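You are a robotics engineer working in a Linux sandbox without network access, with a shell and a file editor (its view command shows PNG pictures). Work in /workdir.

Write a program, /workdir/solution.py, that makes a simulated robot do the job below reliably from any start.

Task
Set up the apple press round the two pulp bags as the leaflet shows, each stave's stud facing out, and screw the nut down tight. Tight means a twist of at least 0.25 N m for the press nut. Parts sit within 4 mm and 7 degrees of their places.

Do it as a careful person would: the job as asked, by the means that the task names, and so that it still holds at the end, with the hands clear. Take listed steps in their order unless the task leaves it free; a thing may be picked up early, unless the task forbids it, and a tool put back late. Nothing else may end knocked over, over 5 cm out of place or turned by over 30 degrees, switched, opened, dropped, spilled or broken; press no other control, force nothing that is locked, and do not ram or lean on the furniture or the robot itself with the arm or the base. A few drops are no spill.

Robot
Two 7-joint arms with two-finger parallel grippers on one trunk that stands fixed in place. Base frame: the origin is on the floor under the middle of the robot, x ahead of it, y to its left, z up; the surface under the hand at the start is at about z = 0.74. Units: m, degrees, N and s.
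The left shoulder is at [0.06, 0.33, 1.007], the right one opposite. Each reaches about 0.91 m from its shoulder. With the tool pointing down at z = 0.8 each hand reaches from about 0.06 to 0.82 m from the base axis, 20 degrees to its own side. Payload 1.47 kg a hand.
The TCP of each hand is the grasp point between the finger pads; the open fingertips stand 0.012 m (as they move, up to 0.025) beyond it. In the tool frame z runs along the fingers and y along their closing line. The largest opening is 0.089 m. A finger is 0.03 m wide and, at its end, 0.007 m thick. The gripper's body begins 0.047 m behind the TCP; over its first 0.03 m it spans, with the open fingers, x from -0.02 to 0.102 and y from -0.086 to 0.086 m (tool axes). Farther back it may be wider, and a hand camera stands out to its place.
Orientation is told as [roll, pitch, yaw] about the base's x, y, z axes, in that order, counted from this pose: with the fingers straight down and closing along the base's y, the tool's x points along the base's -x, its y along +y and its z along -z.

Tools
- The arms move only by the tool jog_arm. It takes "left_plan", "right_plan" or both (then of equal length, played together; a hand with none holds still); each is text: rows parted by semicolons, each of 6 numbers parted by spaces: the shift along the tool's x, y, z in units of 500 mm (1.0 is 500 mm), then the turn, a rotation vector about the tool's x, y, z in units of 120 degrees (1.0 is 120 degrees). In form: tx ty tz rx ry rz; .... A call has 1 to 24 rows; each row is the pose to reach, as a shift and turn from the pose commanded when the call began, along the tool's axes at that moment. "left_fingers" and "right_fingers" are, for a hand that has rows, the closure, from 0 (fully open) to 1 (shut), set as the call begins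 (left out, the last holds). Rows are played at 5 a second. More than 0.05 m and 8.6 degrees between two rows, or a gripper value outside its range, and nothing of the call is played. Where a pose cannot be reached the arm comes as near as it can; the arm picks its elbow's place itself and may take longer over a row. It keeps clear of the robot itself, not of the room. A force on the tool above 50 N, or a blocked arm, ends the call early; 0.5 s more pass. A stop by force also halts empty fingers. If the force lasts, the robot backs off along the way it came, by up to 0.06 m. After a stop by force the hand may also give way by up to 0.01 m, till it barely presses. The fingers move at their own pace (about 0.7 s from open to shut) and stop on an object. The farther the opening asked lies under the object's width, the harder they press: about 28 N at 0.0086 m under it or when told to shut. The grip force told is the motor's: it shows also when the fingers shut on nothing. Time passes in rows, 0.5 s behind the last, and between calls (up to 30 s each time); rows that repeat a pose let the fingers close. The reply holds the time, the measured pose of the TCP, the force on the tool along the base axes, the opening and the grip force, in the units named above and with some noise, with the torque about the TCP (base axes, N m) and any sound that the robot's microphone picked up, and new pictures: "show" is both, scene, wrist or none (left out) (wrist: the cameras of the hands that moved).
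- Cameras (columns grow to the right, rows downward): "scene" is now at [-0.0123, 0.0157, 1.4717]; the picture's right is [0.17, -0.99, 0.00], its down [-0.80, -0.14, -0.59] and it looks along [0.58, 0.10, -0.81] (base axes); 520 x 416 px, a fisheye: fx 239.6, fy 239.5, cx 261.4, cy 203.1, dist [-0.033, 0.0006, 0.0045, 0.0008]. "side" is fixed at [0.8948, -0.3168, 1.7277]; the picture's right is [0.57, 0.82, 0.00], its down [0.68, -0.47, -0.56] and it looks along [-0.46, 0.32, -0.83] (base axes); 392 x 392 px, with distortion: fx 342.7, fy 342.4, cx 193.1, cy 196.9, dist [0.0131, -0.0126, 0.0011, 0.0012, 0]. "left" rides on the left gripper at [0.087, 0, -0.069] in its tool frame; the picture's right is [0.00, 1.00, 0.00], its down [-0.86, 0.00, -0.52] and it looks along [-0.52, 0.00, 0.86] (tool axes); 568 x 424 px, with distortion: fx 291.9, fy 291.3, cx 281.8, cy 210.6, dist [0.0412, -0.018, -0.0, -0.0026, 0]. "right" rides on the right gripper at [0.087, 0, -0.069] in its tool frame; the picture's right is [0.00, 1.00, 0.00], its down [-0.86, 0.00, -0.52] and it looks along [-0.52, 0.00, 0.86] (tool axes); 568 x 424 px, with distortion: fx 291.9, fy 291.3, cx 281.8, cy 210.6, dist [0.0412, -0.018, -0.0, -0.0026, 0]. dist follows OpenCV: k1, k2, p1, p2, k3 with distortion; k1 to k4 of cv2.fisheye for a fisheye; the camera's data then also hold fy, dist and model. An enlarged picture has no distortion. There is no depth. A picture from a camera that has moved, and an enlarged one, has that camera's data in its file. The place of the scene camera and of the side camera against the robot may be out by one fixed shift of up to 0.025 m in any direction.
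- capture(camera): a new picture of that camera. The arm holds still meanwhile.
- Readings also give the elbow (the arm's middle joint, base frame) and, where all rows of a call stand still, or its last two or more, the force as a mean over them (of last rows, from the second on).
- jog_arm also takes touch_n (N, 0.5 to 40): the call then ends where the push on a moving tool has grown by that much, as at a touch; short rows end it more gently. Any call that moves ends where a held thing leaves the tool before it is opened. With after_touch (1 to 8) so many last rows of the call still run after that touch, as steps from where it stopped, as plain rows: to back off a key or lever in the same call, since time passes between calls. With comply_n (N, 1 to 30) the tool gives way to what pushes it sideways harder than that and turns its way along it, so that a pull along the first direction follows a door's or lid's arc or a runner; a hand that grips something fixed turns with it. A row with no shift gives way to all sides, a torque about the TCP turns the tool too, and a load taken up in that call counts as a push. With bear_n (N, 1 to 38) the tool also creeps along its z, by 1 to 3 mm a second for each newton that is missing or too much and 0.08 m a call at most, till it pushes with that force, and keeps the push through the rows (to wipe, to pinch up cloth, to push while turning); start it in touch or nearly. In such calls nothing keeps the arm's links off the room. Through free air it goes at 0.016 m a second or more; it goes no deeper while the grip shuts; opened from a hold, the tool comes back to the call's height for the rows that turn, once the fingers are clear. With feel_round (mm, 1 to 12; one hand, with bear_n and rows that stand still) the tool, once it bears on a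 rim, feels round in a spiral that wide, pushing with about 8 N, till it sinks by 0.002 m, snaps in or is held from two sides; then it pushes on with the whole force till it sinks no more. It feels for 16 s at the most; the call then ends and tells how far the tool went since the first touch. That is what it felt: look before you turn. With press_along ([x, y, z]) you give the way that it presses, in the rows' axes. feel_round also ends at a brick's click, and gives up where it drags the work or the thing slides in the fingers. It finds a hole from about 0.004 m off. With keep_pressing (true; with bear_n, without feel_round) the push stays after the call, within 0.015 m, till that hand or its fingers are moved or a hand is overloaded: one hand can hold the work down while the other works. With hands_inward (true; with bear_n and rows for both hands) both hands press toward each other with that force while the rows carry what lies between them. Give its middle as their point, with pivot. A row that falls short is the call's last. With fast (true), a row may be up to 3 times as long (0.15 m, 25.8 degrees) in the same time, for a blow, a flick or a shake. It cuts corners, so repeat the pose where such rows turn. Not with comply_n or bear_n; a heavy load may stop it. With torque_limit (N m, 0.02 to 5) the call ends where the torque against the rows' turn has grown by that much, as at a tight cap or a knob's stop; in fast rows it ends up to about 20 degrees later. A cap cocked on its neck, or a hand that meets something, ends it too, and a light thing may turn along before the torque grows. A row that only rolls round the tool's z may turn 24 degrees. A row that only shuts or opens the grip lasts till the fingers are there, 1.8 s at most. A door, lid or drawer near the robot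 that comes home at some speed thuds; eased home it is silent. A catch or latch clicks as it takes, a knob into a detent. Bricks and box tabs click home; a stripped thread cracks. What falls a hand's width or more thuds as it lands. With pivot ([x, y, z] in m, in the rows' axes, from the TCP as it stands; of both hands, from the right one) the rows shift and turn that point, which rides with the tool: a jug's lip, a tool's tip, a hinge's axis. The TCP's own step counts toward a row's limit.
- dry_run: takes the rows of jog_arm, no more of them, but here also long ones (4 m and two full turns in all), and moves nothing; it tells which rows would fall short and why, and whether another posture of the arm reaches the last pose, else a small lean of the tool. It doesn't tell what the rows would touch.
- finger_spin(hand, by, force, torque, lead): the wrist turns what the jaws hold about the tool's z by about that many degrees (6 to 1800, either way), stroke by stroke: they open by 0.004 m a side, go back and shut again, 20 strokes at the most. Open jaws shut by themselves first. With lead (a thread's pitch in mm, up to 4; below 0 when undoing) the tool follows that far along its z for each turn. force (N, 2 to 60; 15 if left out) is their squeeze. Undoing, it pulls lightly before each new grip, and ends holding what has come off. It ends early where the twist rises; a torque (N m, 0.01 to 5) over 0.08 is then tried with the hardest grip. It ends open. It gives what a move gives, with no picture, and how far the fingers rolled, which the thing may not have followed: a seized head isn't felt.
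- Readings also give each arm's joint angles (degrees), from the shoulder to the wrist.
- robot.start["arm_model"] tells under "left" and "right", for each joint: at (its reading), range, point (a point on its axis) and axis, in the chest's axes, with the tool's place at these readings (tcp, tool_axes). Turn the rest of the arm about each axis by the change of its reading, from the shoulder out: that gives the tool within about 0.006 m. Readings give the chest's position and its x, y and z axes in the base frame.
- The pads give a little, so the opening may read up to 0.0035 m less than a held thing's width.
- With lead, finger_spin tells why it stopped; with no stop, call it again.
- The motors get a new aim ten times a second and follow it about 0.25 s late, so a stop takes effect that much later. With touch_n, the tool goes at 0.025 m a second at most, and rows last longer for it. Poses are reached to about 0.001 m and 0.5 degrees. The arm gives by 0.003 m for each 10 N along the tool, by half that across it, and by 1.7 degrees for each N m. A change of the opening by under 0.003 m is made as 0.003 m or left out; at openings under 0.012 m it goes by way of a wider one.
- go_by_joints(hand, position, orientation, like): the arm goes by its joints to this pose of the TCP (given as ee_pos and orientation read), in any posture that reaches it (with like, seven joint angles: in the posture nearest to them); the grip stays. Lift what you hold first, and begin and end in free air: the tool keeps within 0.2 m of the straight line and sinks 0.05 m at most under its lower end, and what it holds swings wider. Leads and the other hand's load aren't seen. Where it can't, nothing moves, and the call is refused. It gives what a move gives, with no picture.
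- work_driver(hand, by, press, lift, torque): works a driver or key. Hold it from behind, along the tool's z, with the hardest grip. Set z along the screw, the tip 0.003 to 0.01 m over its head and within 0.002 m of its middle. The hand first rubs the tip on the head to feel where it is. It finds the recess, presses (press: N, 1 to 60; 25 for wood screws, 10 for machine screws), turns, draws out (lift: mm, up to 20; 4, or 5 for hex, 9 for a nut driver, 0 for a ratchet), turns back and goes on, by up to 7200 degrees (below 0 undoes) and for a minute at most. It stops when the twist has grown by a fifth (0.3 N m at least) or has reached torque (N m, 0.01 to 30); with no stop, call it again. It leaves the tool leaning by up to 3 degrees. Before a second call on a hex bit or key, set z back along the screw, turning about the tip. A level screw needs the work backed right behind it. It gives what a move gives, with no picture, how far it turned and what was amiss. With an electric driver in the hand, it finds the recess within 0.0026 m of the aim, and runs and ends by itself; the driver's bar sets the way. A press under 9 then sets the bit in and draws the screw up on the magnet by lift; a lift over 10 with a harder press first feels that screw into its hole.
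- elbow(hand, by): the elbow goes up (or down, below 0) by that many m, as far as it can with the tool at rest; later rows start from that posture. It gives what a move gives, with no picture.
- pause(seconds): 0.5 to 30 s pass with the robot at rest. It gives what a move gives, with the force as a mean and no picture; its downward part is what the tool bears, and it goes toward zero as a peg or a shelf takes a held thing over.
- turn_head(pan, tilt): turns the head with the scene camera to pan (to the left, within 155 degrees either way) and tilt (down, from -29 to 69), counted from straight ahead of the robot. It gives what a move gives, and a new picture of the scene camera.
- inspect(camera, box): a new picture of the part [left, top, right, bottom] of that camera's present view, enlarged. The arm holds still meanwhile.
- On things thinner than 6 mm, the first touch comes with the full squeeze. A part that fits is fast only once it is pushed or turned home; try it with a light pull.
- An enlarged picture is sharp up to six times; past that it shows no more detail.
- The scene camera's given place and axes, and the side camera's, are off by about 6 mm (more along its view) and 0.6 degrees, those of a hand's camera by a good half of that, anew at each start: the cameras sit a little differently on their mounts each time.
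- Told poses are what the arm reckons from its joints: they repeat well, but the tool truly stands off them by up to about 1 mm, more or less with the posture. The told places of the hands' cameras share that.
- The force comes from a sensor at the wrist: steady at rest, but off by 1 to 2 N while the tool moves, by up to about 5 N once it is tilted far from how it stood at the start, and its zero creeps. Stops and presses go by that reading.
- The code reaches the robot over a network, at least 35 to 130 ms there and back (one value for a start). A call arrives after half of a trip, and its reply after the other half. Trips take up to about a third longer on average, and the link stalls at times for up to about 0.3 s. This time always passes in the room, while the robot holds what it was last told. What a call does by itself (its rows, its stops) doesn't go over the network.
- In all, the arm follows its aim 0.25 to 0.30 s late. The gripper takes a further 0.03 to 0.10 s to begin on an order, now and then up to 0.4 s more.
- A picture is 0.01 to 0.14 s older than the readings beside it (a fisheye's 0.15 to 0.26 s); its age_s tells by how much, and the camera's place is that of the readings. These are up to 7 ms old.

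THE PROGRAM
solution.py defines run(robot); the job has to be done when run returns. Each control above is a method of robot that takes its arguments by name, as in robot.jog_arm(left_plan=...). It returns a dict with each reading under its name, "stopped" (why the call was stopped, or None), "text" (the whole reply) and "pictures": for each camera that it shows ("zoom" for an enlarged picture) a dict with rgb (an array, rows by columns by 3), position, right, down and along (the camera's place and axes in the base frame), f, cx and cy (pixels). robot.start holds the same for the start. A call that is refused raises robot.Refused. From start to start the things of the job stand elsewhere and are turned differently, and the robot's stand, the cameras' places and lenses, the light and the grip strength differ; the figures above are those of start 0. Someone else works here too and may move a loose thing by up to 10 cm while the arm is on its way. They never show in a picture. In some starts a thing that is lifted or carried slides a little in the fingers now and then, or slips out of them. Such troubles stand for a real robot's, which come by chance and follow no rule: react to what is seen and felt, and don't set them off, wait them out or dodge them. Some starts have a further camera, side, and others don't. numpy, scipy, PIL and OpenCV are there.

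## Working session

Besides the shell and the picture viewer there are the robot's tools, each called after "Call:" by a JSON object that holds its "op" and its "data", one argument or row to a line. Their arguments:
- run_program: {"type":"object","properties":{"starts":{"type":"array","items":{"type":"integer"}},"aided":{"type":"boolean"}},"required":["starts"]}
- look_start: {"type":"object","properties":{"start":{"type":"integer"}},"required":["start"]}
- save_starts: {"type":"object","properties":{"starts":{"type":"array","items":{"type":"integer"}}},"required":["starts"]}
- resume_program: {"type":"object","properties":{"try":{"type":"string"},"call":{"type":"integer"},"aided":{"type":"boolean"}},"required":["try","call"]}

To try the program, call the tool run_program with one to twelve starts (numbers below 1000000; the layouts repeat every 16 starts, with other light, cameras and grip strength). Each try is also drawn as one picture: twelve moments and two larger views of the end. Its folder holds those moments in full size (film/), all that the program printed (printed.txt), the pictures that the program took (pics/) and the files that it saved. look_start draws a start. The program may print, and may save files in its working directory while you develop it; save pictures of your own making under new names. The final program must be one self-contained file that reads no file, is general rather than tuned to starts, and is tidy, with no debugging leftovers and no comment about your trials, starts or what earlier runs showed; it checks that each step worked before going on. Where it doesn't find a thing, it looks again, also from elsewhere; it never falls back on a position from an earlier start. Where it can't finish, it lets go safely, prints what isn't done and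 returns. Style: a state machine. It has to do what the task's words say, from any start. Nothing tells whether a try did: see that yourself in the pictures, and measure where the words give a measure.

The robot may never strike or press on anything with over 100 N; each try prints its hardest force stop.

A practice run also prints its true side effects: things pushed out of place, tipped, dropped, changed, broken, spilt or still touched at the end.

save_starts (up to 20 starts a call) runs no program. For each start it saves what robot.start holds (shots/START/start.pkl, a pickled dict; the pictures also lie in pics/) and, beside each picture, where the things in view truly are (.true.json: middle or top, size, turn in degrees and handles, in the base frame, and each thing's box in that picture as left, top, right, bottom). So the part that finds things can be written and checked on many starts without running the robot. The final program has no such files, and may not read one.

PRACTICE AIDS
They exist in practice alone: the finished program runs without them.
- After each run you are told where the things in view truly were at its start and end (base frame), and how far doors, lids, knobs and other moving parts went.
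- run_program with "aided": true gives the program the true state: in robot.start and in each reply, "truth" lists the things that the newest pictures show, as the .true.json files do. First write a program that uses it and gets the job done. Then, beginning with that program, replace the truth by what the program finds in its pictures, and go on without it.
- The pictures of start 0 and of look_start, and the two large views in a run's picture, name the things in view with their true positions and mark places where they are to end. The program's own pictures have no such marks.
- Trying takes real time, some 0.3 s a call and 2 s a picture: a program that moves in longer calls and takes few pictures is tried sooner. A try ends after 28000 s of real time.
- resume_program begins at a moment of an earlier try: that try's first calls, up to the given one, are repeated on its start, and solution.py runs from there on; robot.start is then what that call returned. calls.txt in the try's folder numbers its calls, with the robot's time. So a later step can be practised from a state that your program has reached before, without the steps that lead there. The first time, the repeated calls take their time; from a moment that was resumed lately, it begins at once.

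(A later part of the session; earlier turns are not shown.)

View /workdir/tmp/a.png

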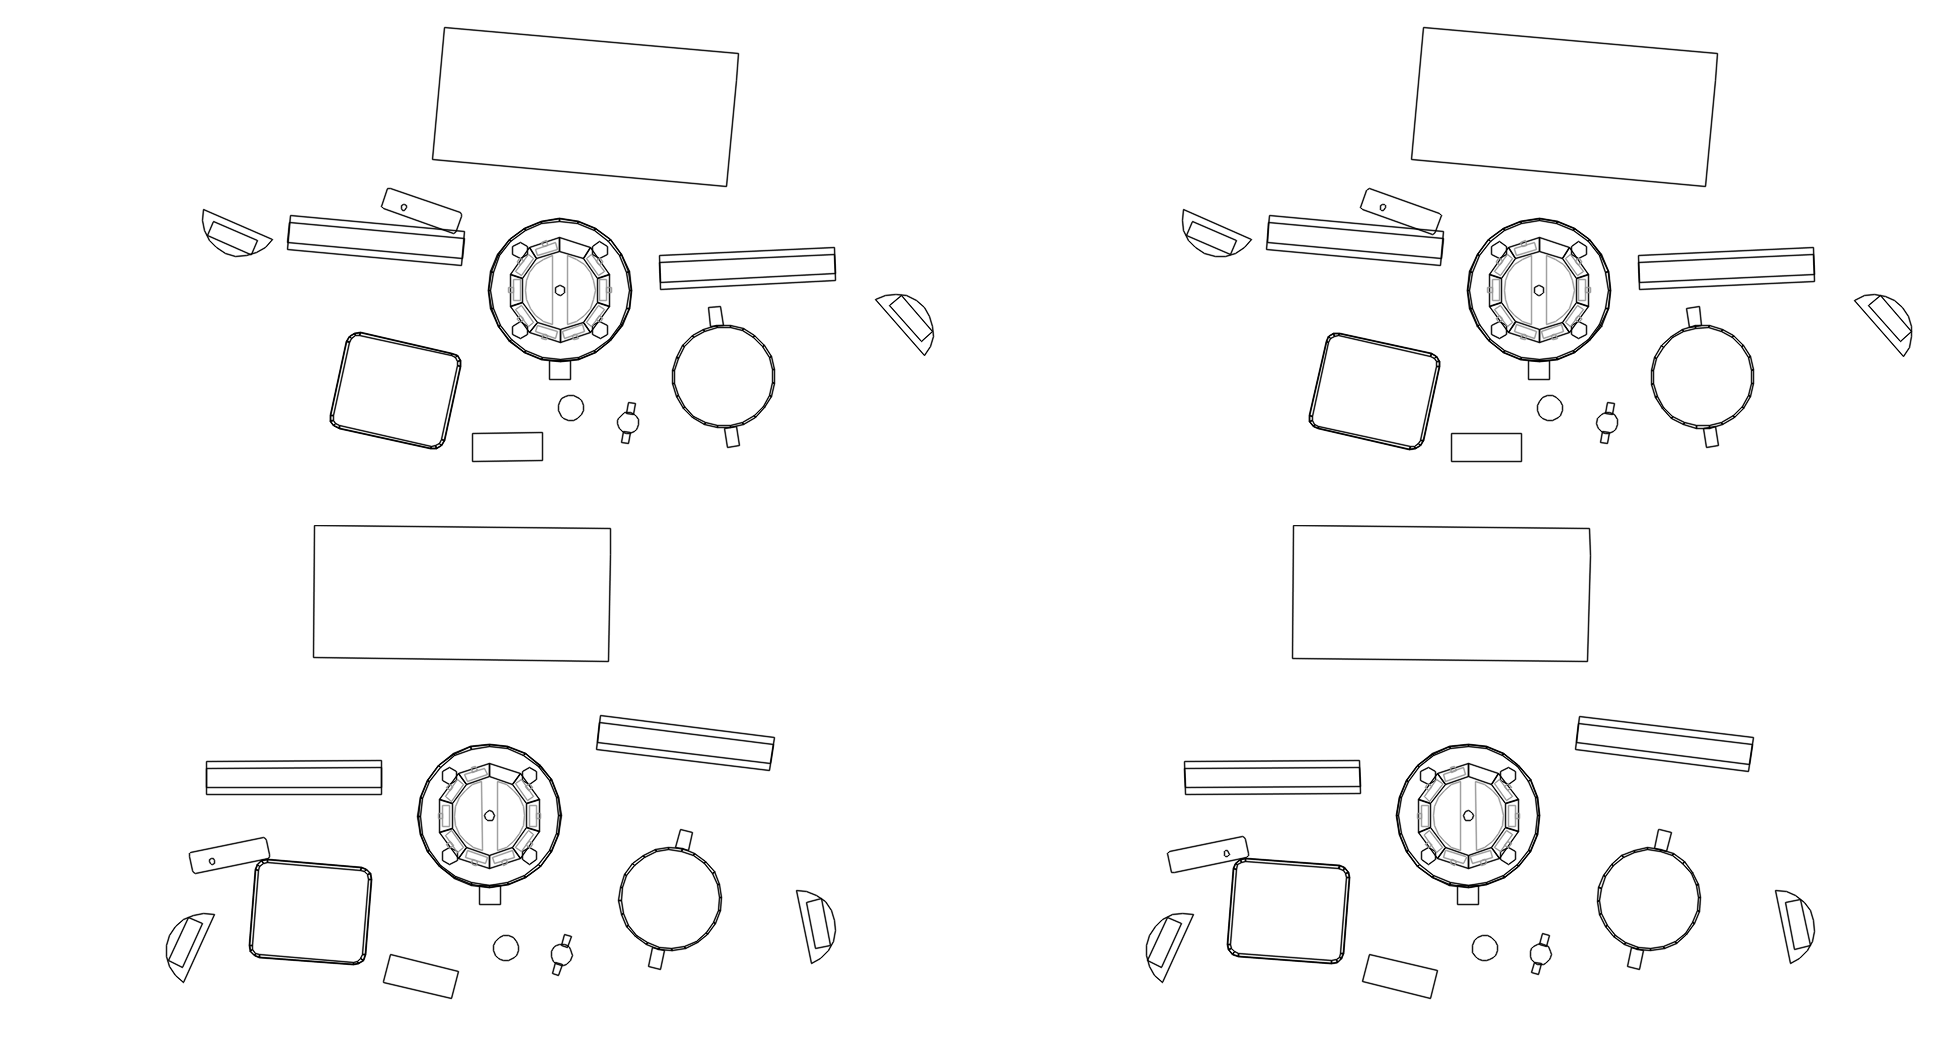

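```bash
cd /workdir; wc -l src/*; cat dev/ed.py; cat src/a_geometry.py
```

```text
   214 src/a_geometry.py
   136 src/b_models.py
   248 src/c_views.py
   145 src/d_search.py
   134 src/e_kinds.py
   208 src/f_bench.py
   470 src/g_arms.py
   246 src/h_plans.py
   476 src/i_job.py
     4 src/z_run.py
  2281 total
def sub(f,a,b,n=1):
    s=open(f).read(); assert s.count(a)==n,(f,a,s.count(a)); open(f,'w').write(s.replace(a,b))
def between(f,a,b,new):
    s=open(f).read(); i=s.index(a); j=s.index(b,i); open(f,'w').write(s[:i]+new+s[j:])
GEO,MOD,VIEW,SEARCH,K,B,A,P,J=['/workdir/src/'+n+'.py' for n in 'a_geometry b_models c_views d_search e_kinds f_bench g_arms h_plans i_job'.split()]
D,M='/workdir/dev/dev_run.py','/workdir/dev/mock.py'
"""Sets up the apple press: bags, ten staves, hoop, half plates, bridge, washer and nut.

Parts are found by colour in the hand cameras' pictures and measured by fitting the edges of their
models. Lying staves are passed from hand to hand to stand them up. Lengths are in metres, angles
in degrees unless named otherwise, and poses are 4 x 4 matrices in the base frame.
"""
import collections
import contextlib
import enum
import functools
import itertools

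import cv2
import numpy as np
from scipy import ndimage
from scipy.spatial import ConvexHull
from scipy.spatial.transform import Rotation
from scipy.stats import qmc

MM = 0.001
X, Y, Z = np.eye(3)
TABLE = 0.74


# ---------------------------------------------------------------- poses

def turn(axis, degrees):
    """Pose that turns about an axis through the origin."""
    return pose(Rotation.from_rotvec(np.radians(degrees) * np.asarray(axis, float)).as_matrix())


def pose(axes=np.eye(3), origin=(0, 0, 0)):
    T = np.eye(4)
    T[:3, :3], T[:3, 3] = axes, origin
    return T


def shift(*by):
    return pose(origin=np.ravel(by))


def frame(origin, y, z):
    """Pose with the given z axis and a y axis as near to y as can be."""
    z = unit(z)
    x = unit(np.cross(y, z))
    return pose(np.column_stack([x, np.cross(z, x), z]), origin)


def twist(x):
    """Pose from a shift and a rotation vector in radians."""
    return pose(Rotation.from_rotvec(x[3:]).as_matrix(), x[:3])


def untwist(T):
    return np.concatenate([T[:3, 3], Rotation.from_matrix(T[:3, :3]).as_rotvec()])


def inverse(T):
    return pose(T[:3, :3].T, -T[:3, :3].T @ T[:3, 3])


def place(T, points):
    return np.asarray(points) @ T[:3, :3].T + T[:3, 3]


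def unit(v):
    v = np.asarray(v, float)
    return v / np.maximum(np.linalg.norm(v, axis=-1, keepdims=True), 1e-12)


def apart(A, B):
    """Distance and angle between two poses."""
    x = untwist(inverse(A) @ B)
    return np.linalg.norm(x[:3]), np.degrees(np.linalg.norm(x[3:]))


def heading(T):
    return np.degrees(np.arctan2(T[1, 0], T[0, 0]))


def raised(T, by):
    return shift(0, 0, by) @ T


def backed(tool, by):
    return tool @ shift(0, 0, -by)


def on_table(x, y, yaw, height=0.0):
    return shift(x, y, TABLE + height) @ turn(Z, yaw)


# ---------------------------------------------------------------- shapes (given in millimetres)

def rectangle(x0, x1, y0, y1):
    return np.array([(x0, y0), (x1, y0), (x1, y1), (x0, y1)], float)


def circle(radius, corners=32, first=0.0):
    a = np.radians(first + np.arange(corners) * 360 / corners)
    return radius * np.column_stack([np.cos(a), np.sin(a)])


def level(outline, z):
    return np.column_stack([outline, np.full(len(outline), z)])


def prism(outline, z0, z1):
    return np.vstack([level(outline, z0), level(outline, z1)])


def box(x0, x1, y0, y1, z0, z1):
    return prism(rectangle(x0, x1, y0, y1), z0, z1)


def ring(inner, outer, z0, z1, pieces):
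    """A ring as convex pieces."""
    a, b = circle(inner, pieces), circle(outer, pieces)
    return [prism(np.array([a[k - 1], b[k - 1], b[k], a[k]]), z0, z1) for k in range(pieces)]


def spaced(a, b, step):
    """Points evenly spread inside a line."""
    n = max(1, round(np.linalg.norm(b - a) / step))
    return a + (np.arange(n)[:, None] + 0.5) / n * (b - a)


def hull_edges(corners):
    """The edges of a convex solid: both ends, and the normals of the two faces that meet."""
    hull = ConvexHull(corners)
    for i, (triangle, beside) in enumerate(zip(hull.simplices, hull.neighbors)):
        for k, j in enumerate(beside):
            n, m = hull.equations[i, :3], hull.equations[j, :3]
            if i < j and n @ m < 0.9999:
                yield corners[triangle[k - 1]], corners[triangle[k - 2]], n, m


def rim_edges(outline, z, hole=False):
    """The edges round a level top face, or round a hole in it."""
    corners = level(outline, z)
    for a, b in zip(corners, np.roll(corners, -1, 0)):
        yield a, b, Z, unit(np.cross(b - a, Z)) * (-1 if hole else 1)


class Solids:
    """A union of convex solids, held as their faces' planes."""

    def __init__(self, pieces):
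        self.pieces = [np.asarray(p) * MM for p in pieces]
        self.corners = np.vstack(self.pieces)
        self.low, self.high = self.corners.min(0), self.corners.max(0)
        self.middle = (self.low + self.high) / 2
        self.radius = np.linalg.norm(self.corners - self.middle, axis=1).max()
        planes = [np.unique(ConvexHull(p).equations.round(6) + 0.0, axis=0) for p in self.pieces]
        self.planes = np.vstack(planes)
        self.first = np.cumsum([0] + [len(p) for p in planes[:-1]])

    def distance(self, points):
        """How far points lie outside, at the least; below zero inside."""
        d = points @ self.planes[:, :3].T + self.planes[:, 3]
        return np.maximum.reduceat(d, self.first, axis=-1).min(-1)

    def hides(self, eye, points, shrink=0.4 * MM):
        """Which points the solids hide from the eye."""
        at_eye = self.planes[:, :3] @ eye + self.planes[:, 3] + shrink
        rate = (points - eye) @ self.planes[:, :3].T
        t = -at_eye / np.where(abs(rate) < 1e-12, 1e-12, rate)
        enter = np.maximum.reduceat(np.where(rate <= -1e-12, t, 0), self.first, axis=1)
        leave = np.minimum.reduceat(np.where(rate > -1e-12, t, 1), self.first, axis=1)
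        return (np.maximum(enter, 0) < np.minimum(leave, 1)).any(1)

    def skin(self):
        """Points on the solids' edges and corners."""
        lines = [spaced(a, b, 5 * MM) for p in self.pieces for a, b, _, _ in hull_edges(p)]
        return np.vstack([self.corners] + lines)

    def scatter(self, count, beyond=0.0):
        """Points spread evenly through the solids' bounding box."""
        return qmc.Halton(3, scramble=False).random(count) * (self.high - self.low + 2 * beyond) + self.low - beyond

    def core(self):
        """Some points inside the solids."""
        points = self.scatter(5000)
        return points[self.distance(points) < -0.5 * MM][:48]

    def nearest(self, points, within):
        """The least distance of any of the points, where it is under `within`."""
        near = ((points > self.low - within) & (points < self.high + within)).all(1)
        return min(within, self.distance(points[near]).min()) if near.any() else within


class Shape(Solids):
    """A part's solids, with points along the edges that a picture can show."""

    def __init__(self, pieces, edges, step=4.0):
        super().__init__(pieces)
        rows = [(p * MM, unit(b - a), n, m) for a, b, n, m in edges for p in spaced(a, b, step)]
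        self.points, self.tangents, self.normals, self.others = map(np.array, zip(*rows))
        self.sharp = (self.normals * self.others).sum(1) < 0.5


def gap(solids, T, others, within):
    """The room between solids at the pose T and other (solids, pose) pairs, up to `within`."""
    middle, back = place(T, solids.middle), inverse(T)
    for other, U in others:
        if np.linalg.norm(place(U, other.middle) - middle) < solids.radius + other.radius + within:
            across = back @ U
            corners = place(across, other.corners)
            if (corners.max(0) > solids.low - within).all() and (corners.min(0) < solids.high + within).all():
                within = solids.nearest(place(across, other.skin), within)
                within = other.nearest(place(inverse(across), solids.skin), within)
    return within
```

```bash
cd /workdir; cat src/b_models.py src/c_views.py
```

```text
def turned(points, degrees):
    """Points turned about the z axis."""
    n = points.shape[1]
    return points @ turn(Z, degrees)[:n, :n].T


def segment(flat, depth, half_chord, corners=11):
    """Outline of the piece of a disc that lies beyond x = flat."""
    radius = (half_chord ** 2 + depth ** 2) / (2 * depth)
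    a = np.linspace(-1, 1, corners) * np.arcsin(half_chord / radius)
    return radius * np.column_stack([np.cos(a), np.sin(a)]) + [flat + depth - radius, 0]


def rounded(x, y, radius):
    """Outline of a rectangle with round corners."""
    quarter = circle(radius, 12)[:4] + [x - radius, y - radius]
    return np.vstack([quarter, quarter[::-1] * [-1, 1], -quarter, quarter[::-1] * [1, -1]])


def joined(*lists):
    return [item for items in lists for item in items]


def plain(*pieces, also=(), step=4.0):
    """A shape that shows all the edges of its pieces."""
    return Shape(pieces, joined(*map(hull_edges, pieces), also), step)


# The press stands on the table with its spout towards -x. The other parts have z up as they are
# to sit on it, and the spindle as their z axis; a stave has its stud towards x and z.
SOCKET_ANGLES = 18 + 36 * np.arange(10)
SOCKET_RADIUS, SOCKET_MOUTH, PRESS_FLOOR, SPINDLE_TOP = 62 * MM, 52 * MM, 36 * MM, 208 * MM
STAVE_HALF, STUD = 56 * MM, np.array([8, 0, 26]) * MM


def press_shape():
    corner = 1 / np.cos(np.radians(18))
    edges = joined(
        *[rim_edges(turned(rectangle(56.7, 67.4, -15.3, 15.3), a), 52, hole=True) for a in SOCKET_ANGLES],
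        rim_edges(circle(71.2 * corner, 10), 52), rim_edges(circle(53.3 * corner, 10), 52, hole=True),
        rim_edges(circle(102.3, 48), 54), rim_edges(circle(98.1, 48), 54, hole=True),
        list(rim_edges(rectangle(-48, 48, -6, 6), 44))[::2], rim_edges(circle(4.1, 12), 208))
    spindle = np.vstack([prism(circle(7, 12), 30, 203), level(circle(4.1, 12), 208)])
    feet = [prism(circle(12, 6) + spot, 0, 30) for spot in rectangle(-57, 57, -57, 57)]
    return Shape([spindle, prism(circle(102, 24), 29, 36), box(-127, -100, -15, 15, 30, 47), *feet,
                  *ring(99, 102.3, 36, 54, 24), *ring(53.3 * corner, 71.2 * corner, 36, 52, 10)], edges)


def stave_shape():
    board = np.vstack([box(-5, 5, -15, 15, -53, 53), box(-3.5, 3.5, -13.5, 13.5, -56, 56)])
    stud = prism(circle(3.5, 8), 5, 11)[:, [2, 0, 1]] + [0, 0, 26]
    return Shape([board, stud], hull_edges(board), 3), Solids([board])


def hoop_shape():
    ears = [box(-9, 9, 73, 100.5, 2, 13), box(-9, 9, -100.5, -73, 2, 13)]
    edges = joined(rim_edges(circle(73.6, 96), 15.1), rim_edges(circle(70, 96), 15.1, hole=True),
                   [(a, b, -n, -m) for a, b, n, m in rim_edges(circle(73.6, 96), 0, hole=True)],
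                   [(a, b, -n, -m) for a, b, n, m in rim_edges(circle(70.6, 96), 0)], *map(hull_edges, ears))
    return Shape(ring(70.6, 73.6, 0, 15.1, 24) + ears, edges)


def tray_shape():
    outer, inner = rounded(83, 70, 16), rounded(79, 66, 12)
    wall = [prism(np.array([inner[k - 1], outer[k - 1], outer[k], inner[k]]), 0, 13.5) for k in range(16)]
    return Shape([prism(outer, 0, 4), *wall], rim_edges(rounded(81, 68, 16), 13.5))


def leaflet_shape():
    """A sheet that leans back on its stand."""
    sheet = np.array([(0, -211, 4), (0, 211, 4), (152, 211, 275), (152, -211, 275)])
    edges = [(a, b, unit([-271, 0, 152]), unit((a + b) / 2 - sheet.mean(0)))
             for a, b in zip(sheet, np.roll(sheet, -1, 0))]
    return Shape([np.vstack([sheet, level(rectangle(0, 190, -211, 211), 0)])], edges, 8)


PRESS, (STAVE, BOARD), HOOP, TRAY = press_shape(), stave_shape(), hoop_shape(), tray_shape()
SPOUT = plain(box(-126, -112, -12, 12, 32, 44))
BAG = plain(np.vstack([prism(segment(11, 37, 46.5), 0, 80), level(segment(11, 39, 49.5), 40)]))
PLATE = plain(prism(segment(9, 45, 53.2), 0, 12), box(19, 41, -34, 34, 12, 42), step=3)
BRIDGE = plain(box(-20, 20, -50, 50, 0, 24), also=rim_edges(circle(8, 16), 24, hole=True), step=3)
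WASHER = plain(prism(circle(18, 32), 0, 10), also=rim_edges(circle(7.6, 16), 10, hole=True))
NUT = plain(prism(circle(15, 24), 0, 20.5), box(-5, 5, 13, 29, 5, 25), box(-5, 5, -29, -13, 5, 25),
            also=rim_edges(circle(7.4, 16), 20.5, hole=True), step=3)
RACK = plain(box(-14, 14, -125, 125, 8, 28), box(-24, 24, -125, 125, 0, 8), also=joined(
    *[rim_edges(rectangle(-5.5, 5.5, y - 19, y + 19), 28, hole=True) for y in range(-96, 97, 48)]))
LEAFLET = leaflet_shape()


# ---------------------------------------------------------------- the gripper, in the tool frame

FULL_OPENING = 88.9 * MM


def fingertip(opening):
    """How far the fingertips stand beyond the TCP; the fingers swing on links."""
    return np.sqrt((55 * MM) ** 2 - (opening / 2 - 9 * MM) ** 2) - 30 * MM


def finger_pieces(millimetres):
    y, tip = millimetres / 2, fingertip(millimetres * MM) / MM
    bend = [np.interp(millimetres, (0, 17, 41, 89), at) for at in ((54, 62, 71, 87), (-39, -41, -46, -66))]
    links = np.array([(y + 14, tip - 40), bend, (50, bend[1] - 20), (12, -50), (y + 2, tip - 39)])
    one = [box(-15, 15, y, y + 6.7, tip - 39, tip), box(-9, 9, y + 6, y + 14, tip - 45, tip - 9),
           prism(links, -9, 9)[:, [2, 0, 1]]]
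    return one + [piece * [1, -1, 1] for piece in one]


@functools.cache
def fingers(millimetres):
    return Solids(finger_pieces(millimetres))


@functools.cache
def gripper(millimetres):
    body = np.vstack([box(-20, 24, -52, 52, -60, -47), box(-37, 37, -45, 45, -150, -140)])
    camera = np.vstack([box(75, 110, -13, 13, -100, -65), box(30, 40, -6, 6, -128, -115)])
    return Solids(finger_pieces(millimetres) + [body, camera, box(-55, -25, -17, 17, -120, -80),
                                                prism(circle(52, 8), -290, -150)])


def whole_mm(length):
    return int(round(length / MM))


def fingertip_shape():
    """The open fingertips' outline as the hand's own camera sees it."""
    ends = [((-15.1, 44.9, -22), (-15.1, 44.9, 7)), ((-11, 44.9, 11), (11, 44.9, 11)),
            ((15.3, 47.4, 10.2), (15.3, 51.1, 10.2)), ((15.3, 52.15, -2), (15.3, 52.15, 7.2))]
    edges = [(*np.multiply(pair, [1, side, 1]), X, Z) for pair in ends for side in (1, -1)]
    return Shape(finger_pieces(89), edges, 2.5)


FINGERTIPS = fingertip_shape()


# ---------------------------------------------------------------- pictures and edge fitting

class Camera:
    """A hand camera: where it sits on the tool, and how it shows colours."""

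    def __init__(self, picture, tool):
        axes = np.column_stack([picture['right'], picture['down'], picture['along']])
        self.mount = self.told = inverse(tool) @ pose(Rotation.from_matrix(axes).as_matrix(), picture['position'])
        self.f, self.centre = picture['f'], np.array([picture['cx'], picture['cy']])
        self.size = np.array(picture['rgb'].shape[1::-1])
        self.table_tone = None

    def learn_colours(self, views):
        self.table_tone = table_tone(views)
        colours.cache_clear()

    def aimed(self, eye, target, yaw, above=6):
        """Tool pose that shows the target a little above the picture's middle, turned by yaw."""
        along, up = unit(np.subtract(target, eye)), turn(Z, yaw)[:3, 1] + 0.01 * Z
        return frame(eye, np.cross(along, up), along) @ turn(X, -above) @ inverse(self.mount)

    def window(self, tool, target, radius):
        """The part of the picture that holds a ball round the target."""
        x = place(inverse(tool @ self.mount), target)
        half = np.clip(radius / x[2] * self.f / self.size[1], 1 / 12, 1 / 2) * self.size
        middle = np.clip(x[:2] / x[2] * self.f + self.centre, half, self.size - half)
        return np.concatenate([middle - half, middle + half]).round().astype(int).tolist()


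class View:
    """One picture without distortion, with the state of the hand that took it."""

    def __init__(self, picture, camera, tool, opening):
        self.camera, self.tool, self.opening = camera, tool, opening
        self.f, self.centre = picture['f'], np.array([picture['cx'], picture['cy']])
        self.rgb = picture['rgb']
        self.size = np.array(self.rgb.shape[1::-1])
        self.lens = np.array([[self.f, 0, self.centre[0]], [0, self.f, self.centre[1]], [0, 0, 1]])
        if 'dist' in picture:
            given = self.lens.copy()
            given[1, 1] = picture['fy']
            maps = cv2.initUndistortRectifyMap(given, np.asarray(picture['dist']), None, self.lens,
                                               self.size.tolist(), cv2.CV_32FC1)
            self.rgb = cv2.remap(self.rgb, *maps, cv2.INTER_CUBIC, borderMode=cv2.BORDER_REPLICATE)

    def smooth(self):
        return cv2.GaussianBlur(self.rgb.astype(np.float32), (0, 0), 0.6)

    @property
    def pose(self):
        return self.tool @ self.camera.mount

    def project(self, points):
        """Pixels and depths of points in the base frame."""
        q = place(inverse(self.pose), points)
        return q[..., :2] / np.maximum(q[..., 2:], 1e-3) * self.f + self.centre, q[..., 2]

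    def frames(self, points, border):
        pixels, depth = self.project(points)
        return (depth > 0.02) & (pixels > border).all(-1) & (pixels < self.size - 1 - border).all(-1)

    def shows(self, points, border=3, blockers=()):
        """Which points are in the picture, and not behind the own fingers or a blocker."""
        seen, eye = self.frames(points, border), self.pose[:3, 3]
        for solids, T in [(fingers(whole_mm(self.opening)), self.tool), *blockers]:
            rays, to_middle = unit(points - eye), place(T, solids.middle) - eye
            near = seen & (np.linalg.norm(np.cross(rays, to_middle), axis=-1) < solids.radius)
            if near.any():
                seen[near] = ~solids.hides(place(inverse(T), eye), place(inverse(T), points[near]))
        return seen


def sample(image, pixels):
    pixels = pixels.astype(np.float32)
    return cv2.remap(image, pixels[..., 0], pixels[..., 1], cv2.INTER_LINEAR,
                     borderMode=cv2.BORDER_REPLICATE)


def find_edges(view, pixels, along, reach):
    """For each pixel, the offset across `along` to the best edge within reach, and its contrast."""
    step = max(0.5, reach / 10)
    offsets = step * np.arange(-np.ceil(reach / step) - 2, np.ceil(reach / step) + 3)
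    across = along[:, ::-1] * [-1, 1]
    line = pixels[:, None] + offsets[:, None] * across[:, None]
    colour = sum(sample(view.smooth, line + s * along[:, None]) for s in (-1.5, 0, 1.5)) / 3
    change = colour[:, 2:] - colour[:, :-2]
    grey = change.mean(2, keepdims=True)
    slope = np.sqrt(grey[..., 0] ** 2 + 3 * ((change - grey) ** 2).sum(2))
    slope /= colour.mean((1, 2))[:, None] + 25
    before, peak, after = slope[:, :-2], slope[:, 1:-1], slope[:, 2:]
    offsets = offsets[2:-2]
    merit = np.sqrt(peak) * (peak >= before) * (peak > after) * np.exp(-0.8 * (offsets / reach) ** 2)
    i, k = np.arange(len(pixels)), merit.argmax(1)
    bend = np.minimum(before[i, k] - 2 * peak[i, k] + after[i, k], -1e-9)
    offset = offsets[k] + step * np.clip((before[i, k] - after[i, k]) / (2 * bend), -0.5, 0.5)
    return offset, peak[i, k] * (merit[i, k] > 0)


def visible_edges(shape, T, view, blockers):
    """Which of the shape's edge points a view should show."""
    eye = place(inverse(T), view.pose[:3, 3])
    sight = unit(eye - shape.points)
    one, other = (sight * shape.normals).sum(1), (sight * shape.others).sum(1)
    seen = (np.maximum(one, other) > 0.12) & (shape.sharp | (np.minimum(one, other) < 0.15))
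    seen &= abs((sight * shape.tangents).sum(1)) < 0.93
    if seen.any():
        seen[seen] = ~shape.hides(eye, shape.points[seen])
        seen[seen] = view.shows(place(T, shape.points[seen]), 5, blockers)
    return seen


class Match:
    """How the edges in one view lie against a shape's edges, as weighted linear equations.

    `rows @ x = gaps` asks for the twist x of the shape, in its own frame, that closes the gaps.
    """

    def __init__(self, shape, T, view, reach, seen):
        points, tangents = shape.points[seen], shape.tangents[seen]
        pixels, depth = view.project(place(T, points))
        along = unit(view.project(place(T, points + 0.1 * MM * tangents))[0] - pixels)
        pixel = np.median(depth) / view.f
        reach = max(reach, 1.5 * pixel)
        offset, contrast = find_edges(view, pixels, along, reach / pixel)
        across = along[:, ::-1] * [-1, 1]
        slant = (across * (pixels - view.centre)).sum(1) / view.f
        normal = np.column_stack([across, -slant]) @ (inverse(T) @ view.pose)[:3, :3].T
        self.rows = np.hstack([normal, np.cross(points, normal)])
        self.gaps, self.directions = offset * depth / view.f, abs(tangents).argmax(1)
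        clear = np.clip((contrast - 0.02) / 0.06, 0, 1)
        self.scale = max(0.5 * pixel, 0.3 * reach)
        self.trust = clear / (1.5 * pixel + 0.4 * MM) ** 2
        self.agreement = clear * np.exp(-0.5 * (self.gaps / (0.6 * pixel + 0.3 * MM)) ** 2)


def solve_matches(matches, maps, spread, towards):
    """Robust least squares for unknowns x with a prior; `maps` give each match's twist from x."""
    rows = np.vstack([m.rows @ A for m, A in zip(matches, maps)])
    gaps, trust = (np.concatenate([getattr(m, k) for m in matches]) for k in ('gaps', 'trust'))
    scale = np.concatenate([np.full(len(m.gaps), m.scale) for m in matches])
    prior, x = spread ** -2.0, np.zeros(len(spread))
    for widen in (2.0, 1.4, 1.0, 1.0):
        weight = trust / (1 + ((rows @ x - gaps) / (widen * scale)) ** 2) ** 2
        information = rows.T @ (rows * weight[:, None]) + np.diag(prior)
        x = np.linalg.solve(information, rows.T @ (weight * gaps) + prior * towards)
    return x


def spread(x, y, z, about_x, about_y, about_z):
    """How far a pose may be out along and about its own axes (millimetres, degrees)."""
    return np.concatenate([np.array([x, y, z]) * MM, np.radians([about_x, about_y, about_z])]) + 1e-6


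class Fit:
    """A shape's pose fitted to the edges in some views.

    `due` counts the edge points to be seen along each of the shape's axes, and `found` those that were.
    `cover` is for the share of the shape that has the right colour. Each view may be shifted a little,
    as the arm that carries it stands off.
    """

    def __init__(self, shape, guess, views, allowed, reaches=(4, 2.5, 1.5, 1), blockers=(), play=0.5):
        self.pose, self.cover, self.found, self.due = guess, 0.0, np.zeros(3), np.zeros(3)
        slips = np.zeros((len(views), 3))
        for k, reach in enumerate([*reaches, reaches[-1]]):
            if k in (0, len(reaches) - 1):
                seen = [visible_edges(shape, self.pose, view, blockers) for view in views]
            used = [i for i in range(len(views)) if seen[i].sum() > 3]
            if not used:
                return
            matches = [Match(shape, self.pose @ shift(slips[i]), views[i], reach * MM, seen[i]) for i in used]
            maps = np.tile(np.eye(6, 6 + slips.size), (len(used), 1, 1))
            for A, i in zip(maps, used):
                A[:3, 6 + 3 * i:9 + 3 * i] = np.eye(3)
            spreads = np.concatenate([allowed, np.full(slips.size, play * MM)])
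            towards = np.concatenate([untwist(inverse(self.pose) @ guess), -slips.ravel()])
            x = solve_matches(matches, maps, spreads, towards)
            self.pose = self.pose @ twist(x[:6])
            slips += x[6:].reshape(-1, 3)
        for match in matches:
            self.found += np.bincount(match.directions, match.agreement, 3)
            self.due += np.bincount(match.directions, minlength=3)

    @property
    def count(self):
        return self.due.sum()

    @property
    def quality(self):
        return self.found.sum() / (self.count + 8)

    @property
    def merit(self):
        return self.quality + self.cover

    def convinces(self, quality):
        return self.quality > quality and self.cover > (0.2 if self.quality > quality + 0.1 else 0.4)


def adjoint(T):
    """Matrix that takes a twist in the frame T to the frame that T is given in."""
    A = np.kron(np.eye(2), T[:3, :3])
    A[:3, 3:] = np.cross(T[:3, 3], T[:3, :3].T).T
    return A


def press_fit(guess, view, blockers=()):
    """The press as one view shows it. Its edges run close together, so this starts from all round the guess."""
    fits = []
    for by in level(np.vstack([(0, 0), circle(4, 6), circle(8, 12)]), 0) * MM:
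        fits.append(Fit(PRESS, shift(by) @ guess, [view], spread(2, 2, 0.5, 0.01, 0.01, 1), (2.5, 2, 1.5, 1), blockers))
        if fits[-1].quality > 0.7:
            break
    return max(fits, key=lambda fit: fit.quality)


def calibrate(press, views):
    """Fits the cameras' mounts by the open fingers, and then together with the press's pose."""
    cameras = list(dict.fromkeys(view.camera for view in views))
    spreads = np.concatenate([spread(10, 10, 0.3, 0.02, 0.02, 5),
                              np.tile(spread(4, 4, 4, 0.4, 0.4, 0.4), len(cameras)),
                              np.tile(spread(0.5, 0.5, 0.5, 0.05, 0.05, 0.05), len(views))])
    press = guess = on_table(*press[:2, 3], heading(press))
    state = np.zeros((len(spreads) // 6, 6))
    mounts, slips = state[1:1 + len(cameras)], state[1 + len(cameras):]
    for camera in cameras:
        camera.mount = camera.told
    for step, reach in enumerate((8, 6, 4, 3, 2, 1.5, 1.5, 1, 1, 1, 1, 1)):
        if step in (5, 9):
            slips[:] = [untwist(inverse(press) @ press_fit(press, view).pose) for view in views]
        matches, maps = [], []
        for i, view in enumerate(views):
            shown = [(FINGERTIPS, view.tool, []), (PRESS, press @ twist(slips[i]), [0, 1 + len(cameras) + i])]
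            for shape, T, moves in shown[:1 + (step >= 5)]:
                seen = visible_edges(shape, T, view, ()) if moves else view.frames(place(T, shape.points), 5)
                if seen.sum() > 3:
                    blocks = np.zeros((len(state), 6, 6))
                    blocks[moves], blocks[1 + cameras.index(view.camera)] = np.eye(6), -adjoint(inverse(T) @ view.pose)
                    matches.append(Match(shape, T, view, reach * MM, seen))
                    maps.append(np.hstack(blocks))
        state += solve_matches(matches, maps, spreads, -state.ravel()).reshape(-1, 6)
        press = guess @ twist(state[0])
        for camera, change in zip(cameras, mounts):
            camera.mount = camera.told @ twist(change)
    return press, np.concatenate([m.agreement for m in matches]).mean()
```

```bash
cd /workdir; cat src/d_search.py src/e_kinds.py
```

```text
# ---------------------------------------------------------------- finding things by their colours

WOOD, PALE, RED, WHITE, GREY = np.eye(5, dtype=np.float32)
CELL = 4 * MM


def tones(rgb):
    """Redness, yellowness and lightness on a log scale."""
    red, green, blue = np.moveaxis(np.log(np.maximum(rgb, 0) + 6), -1, 0)
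    return np.stack([red - green, green - blue, (red + green + blue) / 3], -1)


def table_tone(views):
    """The commonest colour on the bench as these views show it."""
    spots = np.mgrid[0.3:0.7:0.01, -0.55:0.55:0.01, TABLE:TABLE + 0.5].reshape(3, -1).T
    found = np.vstack([tones(sample(v.smooth, v.project(spots[v.shows(spots)])[0][None])[0]) for v in views])
    tone = np.median(found, 0)
    for within in (0.12, 0.08):
        tone = np.median(found[np.linalg.norm((found - tone)[:, :2], axis=1) < within], 0)
    return tone.astype(np.float32)


def silhouette(view, solids, T, grow):
    mask = np.zeros(view.size[::-1], np.uint8)
    for piece in solids.pieces:
        corners, depth = view.project(place(T, piece))
        if (depth > 0.01).any():
            cv2.fillConvexPoly(mask, cv2.convexHull(corners[depth > 0.01].round().astype(np.int32)), 1)
    return cv2.dilate(mask, np.ones((2 * grow + 1,) * 2)) > 0


@functools.lru_cache(20)
def colours(view):
    """How much each pixel looks like each colour."""
    def ramp(x, start, end):
        return np.clip((x - start) / (end - start), 0, 1)
    red, yellow, light = np.moveaxis(tones(view.smooth) - view.camera.table_tone, -1, 0)
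    wood = ramp(yellow, 0.06, 0.16) * ramp(red - 0.45 * yellow, -0.16, -0.09) * ramp(red - yellow, 0.2, 0.05)
    pale = ramp(light, 0.1, 0.4) * ramp(red, 0.0, -0.07) * ramp(yellow - red, 0.02, 0.08)
    white = ramp(light, -0.3, 0.0) * ramp(red + yellow, -0.08, -0.16)
    grey = ramp(red + yellow, -0.08, -0.22) * ramp(light, 0.2, 0.0)
    return np.dstack([wood, pale, ramp(red - yellow, 0.15, 0.4), white, grey])


def unexplained(view, colour, known):
    """A colour's share in each pixel and that pixel's weight, leaving out the fingers and known parts.

    Grey counts in thin lines only.
    """
    maps = colours(view)
    share, weight = maps @ colour, np.float32(~silhouette(view, fingers(whole_mm(view.opening)), view.tool, 4))
    if colour is GREY:
        share = cv2.morphologyEx(share, cv2.MORPH_TOPHAT, np.ones((int(view.f / 12),) * 2))
    for part in known:
        mask = silhouette(view, *part.body, 1)
        weight[mask] *= np.clip(1 - maps[mask] @ (part.kind.colour > 0), 0, 1)
    return np.dstack([share * weight, weight])


def coverage(shape, T, colour, views, blockers, alike=()):
    """The share of a shape that has its colour just inside its edges, and not from alike bodies behind it."""
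    points, found = place(T, shape.points - 2 * MM * unit(shape.normals + shape.others)), []
    for view in views:
        seen = points[view.shows(points, 3, blockers)]
        columns, rows = view.project(seen)[0].round().astype(int).T
        own = view.shows(2 * seen - view.pose[:3, 3], 3, alike)
        found += list(colours(view)[rows, columns] @ colour * own)
    return sum(found) / (len(found) + 1)


class Rest:
    """A way for a shape to lie over the origin, and the turns to try it in.

    The part of the shape that tells it best lies higher than `above` and at an x under `before`.
    """

    def __init__(self, shape, span, step, tipped=np.eye(4), height=0.0, above=0.0, before=1.0):
        middle, lowest = place(tipped, shape.middle), place(tipped, shape.corners)[:, 2].min()
        self.shape, self.pose = shape, shift(-middle[0], -middle[1], height - lowest) @ tipped
        self.yaws, self.above, self.before = np.arange(0, span, step) - span // 2, above, before

    def probes(self):
        """Some points inside the shape, and some a little outside that it seldom covers from above."""
        points = self.shape.scatter(20000, 8 * MM)
        points = points[(place(self.pose, points)[:, 2] > self.above) & (points[:, 0] < self.before)]
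        distance = self.shape.distance(points)
        inside, outside = points[distance < -0.5 * MM], points[(distance > 3 * MM) & (distance < 8 * MM)][:600]
        eyes = place(inverse(self.pose), level(circle(0.25, 8, 22), 0.45))
        covered = np.mean([self.shape.hides(eye, 2 * outside - eye) for eye in eyes], 0)
        return place(self.pose, inside[:48]), place(self.pose, outside[covered < 0.55][:64])


class Space:
    """A grid over a part of the bench that tells in what share of the views each cell has a colour."""

    def __init__(self, views, low, high, colour, known):
        self.low = np.array([*low, TABLE])
        self.size = np.ceil(np.subtract(high, low) / CELL).astype(int)
        self.maps = [(view, unexplained(view, colour, known)) for view in views]
        self.layers = {}

    def layer(self, k):
        if k not in self.layers:
            grid = np.array([[0, CELL, self.low[0]], [CELL, 0, self.low[1]], [0, 0, TABLE + k * CELL], [0, 0, 1]])
            total = sum(cv2.warpPerspective(maps, view.lens @ inverse(view.pose)[:3] @ grid, self.size[::-1].tolist(),
                                            flags=cv2.INTER_LINEAR | cv2.WARP_INVERSE_MAP) for view, maps in self.maps)
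            self.layers[k] = total[..., 0] / (total[..., 1] + 0.5)
        return self.layers[k]

    def likeness(self, inside, outside):
        """For each place on the bench, how full of the colour the inside probes are and how free the others."""
        edge = int(abs(np.vstack([inside, outside])).max() / CELL) + 2
        shares = np.zeros((2, *self.size + 2 * edge), np.float32)
        for share, points in zip(shares, (inside, outside)):
            for i, j, k in np.round(points / CELL).astype(int):
                share[edge - i:, edge - j:][:self.size[0], :self.size[1]] += self.layer(k)
            share /= len(points)
        return (shares[0] ** 2 * (1 - shares[1]))[edge:-edge, edge:-edge]

    def guesses(self, rests):
        """The likeliest places for a shape in turn, each as a list of poses with the best first."""
        stances = [turn(Z, yaw) @ rest.pose for rest in rests for yaw in rest.yaws]
        maps = np.array([self.likeness(*(turned(points, yaw) for points in rest.probes))
                         for rest in rests for yaw in rest.yaws])
        best = maps.max(0)
        peaks = np.argwhere((best == ndimage.maximum_filter(best, 5)) & (best > 0.05))
        for peak in sorted(peaks, key=lambda peak: -best[tuple(peak)]):
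            corner = np.maximum(peak - 2, 0)
            near = maps[:, corner[0]:peak[0] + 3, corner[1]:peak[1] + 3]
            poses = []
            for k in np.argsort(-near.max((1, 2)))[:12]:
                cell = corner + np.unravel_index(near[k].argmax(), near[k].shape)
                poses.append(shift(self.low + [*cell * CELL, 0]) @ stances[k])
            yield poses


def best_views(views, point, count):
    """The views that show a point largest and nearest to their middle."""
    def merit(view):
        x = place(inverse(view.pose), point)
        return view.f * x[2] / (x @ x)
    return sorted((view for view in views if view.shows(point[None])[0]), key=merit, reverse=True)[:count]


# ---------------------------------------------------------------- the kinds of things

class Grasp:
    """A way to hold a part, from where the fingertips' middle goes (millimetres, in the part's frame).

    The fingers may stop short of that by up to `short`; `cost` tells how much other grasps are preferred.
    """

    def __init__(self, tip, closing, way, width, short, cost):
        self.width, self.short, self.cost = width * MM, short * MM, cost
        self.pose = frame(np.multiply(tip, MM), closing, way) @ shift(0, 0, -fingertip(self.width))


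def grasps(tip, closing, way, width, lean=0, short=0, cost=0.0):
    """A grasp that leans about its closing line, with the hand either way round."""
    way = turn(closing, lean)[:3, :3] @ way
    return [Grasp(tip, side * closing, way, width, short, cost + abs(lean) / 60) for side in (1, -1)]


def stave_grasps():
    """By the faces at the top end, as a stave is set in; the same at the bottom end; and all other ways."""
    setting, reverse = (
        joined(*[grasps((0, side * aside, end * (56 - depth)), X, -end * Z, 10, side * end * lean,
                        cost=abs(lean - 21) / 40)
                 for side in (1, -1) for lean, depth, aside in ((21, 18, 4), (28, 17, 6), (16, 16, 0), (36, 11, 6))])
        for end in (1, -1))
    for grasp in setting + reverse:
        seen_end_on = inverse(grasp.pose)[0, 3] < 0
        grasp.cost += 1.2 * seen_end_on
    flat = joined(*[grasps((face * (6.5 - abs(lean) / 5), 0, z), Y, face * X, 30, lean, 6, abs(z + 4) / 25)
                    for face in (1, -1) for z in (-4, 4, -12, 12, -22, 22, -34, 34, -46, 46)
                    for lean in (0, 14, -14, 28, -28) if abs(z) < 40 or face * lean * z <= 0])
    on_edge = joined(*[grasps((0, edge * 8, z), X, edge * Y, 10, lean, 6, 0.3)
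                       for edge in (1, -1) for z in (-4, -22, -40) for lean in (0, 25, -25)])
    steep = joined(*[grasps((0, 0, z), Y, face * X, 30, lean, 0, 0.2 + abs(z + 8) / 25)
                     for face in (1, -1) for z in (-8, -24, -40, 30) for lean in (45, -45, 65, -65)])
    return setting, reverse, flat + on_edge + steep


def bag_grasps():
    return joined(*[grasps((30, side * aside, 56), X, -Z, 38, -side * lean, cost=(aside - 24) / 10)
                    for side in (1, -1) for aside in (24, 26) for lean in (10, 22)])


def hoop_grasps():
    return joined(*[grasps((0, side * 91, 1.5 + abs(lean) / 4), X, -Z, 18, lean, 2)
                    for side in (1, -1) for lean in (0, 15, -15)])


def plate_grasps():
    return joined(*[grasps((x, 0, z), Y, -Z, 68, lean, cost=cost) for x, z, lean, cost in (
        (19, 27, 12, 0), (19, 30, 0, 0.3), (16, 30, 12, 0.4), (17, 31, 24, 0.4), (17, 33, -12, 0.8))])


def bridge_grasps():
    return joined(*[grasps((0, y, 7 + abs(lean) / 5), X, -Z, 40, lean, 6, abs(y) / 30)
                    for y in (0, 20, -20, 36, -36) for lean in (0, 20, -20)])


def washer_grasps():
    return joined(*[grasps((0, 0, 1.3), turn(Z, a)[:3, 0], -Z, 36, short=2) for a in range(0, 180, 20)])


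def nut_grasps():
    return grasps((0, 0, 4), X, -Z, 30, short=6) + grasps((0, 0, 6), Y, -Z, 58, short=4, cost=1.0)


def turns(step, span=360):
    return [turn(Z, a) for a in range(0, span, step)]


class Kind:
    """What all parts of one kind have in common.

    `rests` are the ways they may lie, `sure` is the quality of a fit that leaves no doubt, and
    `lookalikes` are small changes of pose that a fit may have missed. `seats` lists their places on the
    press, each in all its turns. A part is lined up at `entry` from its seat, in its own frame, and then
    goes straight down, held by one of the `setting` grasps. `slack` is the room to leave at each open
    finger, and `stances` are the ways to put a part down. A part that stops less than `leeway` over its
    seat slips in by itself, and the fingers need no room for the last `drop` of the way.
    """

    def __init__(self, name, shape, count, colour, rests, sure=0.6, lookalikes=(), seats=(), entry=(0, 0, 0),
                 setting=(), other=(), slack=(4.5, 3, 2), stances=(np.eye(4),), leeway=4, drop=0):
        self.name, self.shape, self.count, self.colour, self.rests = name, shape, count, colour, rests
        self.sure, self.lookalikes, self.seats, self.entry = sure, lookalikes, seats, np.multiply(entry, MM)
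        self.setting, self.grasps, self.slack = setting, [*setting, *other], np.multiply(slack, MM)
        self.stances, self.leeway, self.drop = stances, leeway * MM, drop * MM


def seats_at(height, *groups):
    return [[raised(T, height * MM) for T in group] for group in groups]


STAVE_RESTS = [Rest(BOARD, 180, 7.5, turn(Y, 90), height * MM) for height in (3, 16)] + [
    Rest(BOARD, 360, 7.5 if slope < 40 else 15, turn(Y, 90 - slope), 2 * MM) for slope in (10, 20, 32, 48, 70)] + [
    Rest(BOARD, 180, 15), Rest(BOARD, 180, 7.5, turn(X, 90))]
STAVE_TWINS = [np.eye(4), turn(X, 180), turn(Y, 180), turn(Z, 180)]
STAVE_TOPS, STAVE_BOTTOMS, STAVE_SIDES = stave_grasps()
HALVES = [turn(Z, 90)], [turn(Z, -90)]

BASES = Kind('press base', PRESS, 1, RED, (), lookalikes=turns(6, 36))
LEAFLETS = Kind('leaflet', LEAFLET, 1, WHITE, [Rest(LEAFLET, 90, 2, before=30 * MM)], 0.55,
                [shift(x * MM, y * MM, 0) for x in (-10, 0, 10) for y in (-45, -30, -15, 0, 15, 30, 45)])
RACKS = Kind('rack', RACK, 2, PALE + 0.6 * WOOD, [Rest(RACK, 180, 4, above=20 * MM)],
             lookalikes=[shift(0, y * MM, 0) for y in (-48, -20, -10, 10, 20, 48)]
             + [shift(x * MM, 0, 0) for x in (-16, -8, 8, 16)])
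TRAYS = Kind('tray', TRAY, 1, WHITE, [Rest(TRAY, 180, 6, above=6 * MM)], 0.58,
             [turn(Z, 90)] + [shift(*by * MM, 0) for by in circle(10, 6)])
BAGS = Kind('bag', BAG, 2, PALE + 0.8 * WOOD, [Rest(BAG, 360, 8, height=2 * MM, above=68 * MM)], 0.5,
            [shift(x * MM, 0, 0) @ T for x in (-8, 8) for T in turns(360)] + [shift(0.058, 0, 0) @ turn(Z, 180)],
            seats_at(36, *HALVES), (12, 0, 26), bag_grasps(), slack=(6, 4))
STAVES = Kind('stave', STAVE, 10, WOOD, STAVE_RESTS, 0.62,
              [shift(0, 0, z * MM) for z in (-18, -9, 9, 18)] + [shift(x * MM, 0, 0) for x in (-9, 9)]
              + [turn(Z, a) for a in (-25, 25, 90)],
              seats_at(92, *[[turn(Z, a) @ shift(SOCKET_RADIUS, 0, 0)] for a in SOCKET_ANGLES]), (22, 0, 28),
              STAVE_TOPS, STAVE_BOTTOMS + STAVE_SIDES, stances=[turn(Y, a) for a in range(0, 360, 90)], leeway=11)
HOOPS = Kind('hoop', HOOP, 1, GREY, [Rest(HOOP, 180, 6)], 0.55, turns(10, 180), seats_at(123, turns(180)),
             (0, 0, 45), hoop_grasps())
PLATES = Kind('half plate', PLATE, 2, WOOD, [Rest(PLATE, 360, 10)], 0.6, [shift(0.06, 0, 0) @ turn(Z, 180)],
              seats_at(116, *HALVES), (14, 0, 42), plate_grasps())
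BRIDGES = Kind('bridge', BRIDGE, 1, PALE + 0.5 * WOOD, [Rest(BRIDGE, 180, 7.5)], 0.6, (),
               seats_at(158, turns(180)), (0, 0, 62), bridge_grasps())
WASHERS = Kind('washer', WASHER, 1, WHITE, [Rest(WASHER, 1, 1)], 0.55, (), seats_at(182, turns(30)),
               (0, 0, 38), washer_grasps(), leeway=13, drop=6)
NUTS = Kind('nut', NUT, 1, RED, [Rest(NUT, 180, 12)], 0.55, turns(30, 180), seats_at(203, turns(30)),
            (0, 0, 17), nut_grasps())
KINDS = BASES, LEAFLETS, RACKS, BAGS, TRAYS, BRIDGES, HOOPS, WASHERS, NUTS, PLATES, STAVES

# The leaflet's steps: a kind of part, and the seats to fill with it.
STEPS = [(BAGS, (0, 1)), (STAVES, range(5)), (STAVES, range(5, 10)), (HOOPS, (0,)), (PLATES, (0, 1)),
         (BRIDGES, (0,)), (WASHERS, (0,)), (NUTS, (0,))]
```

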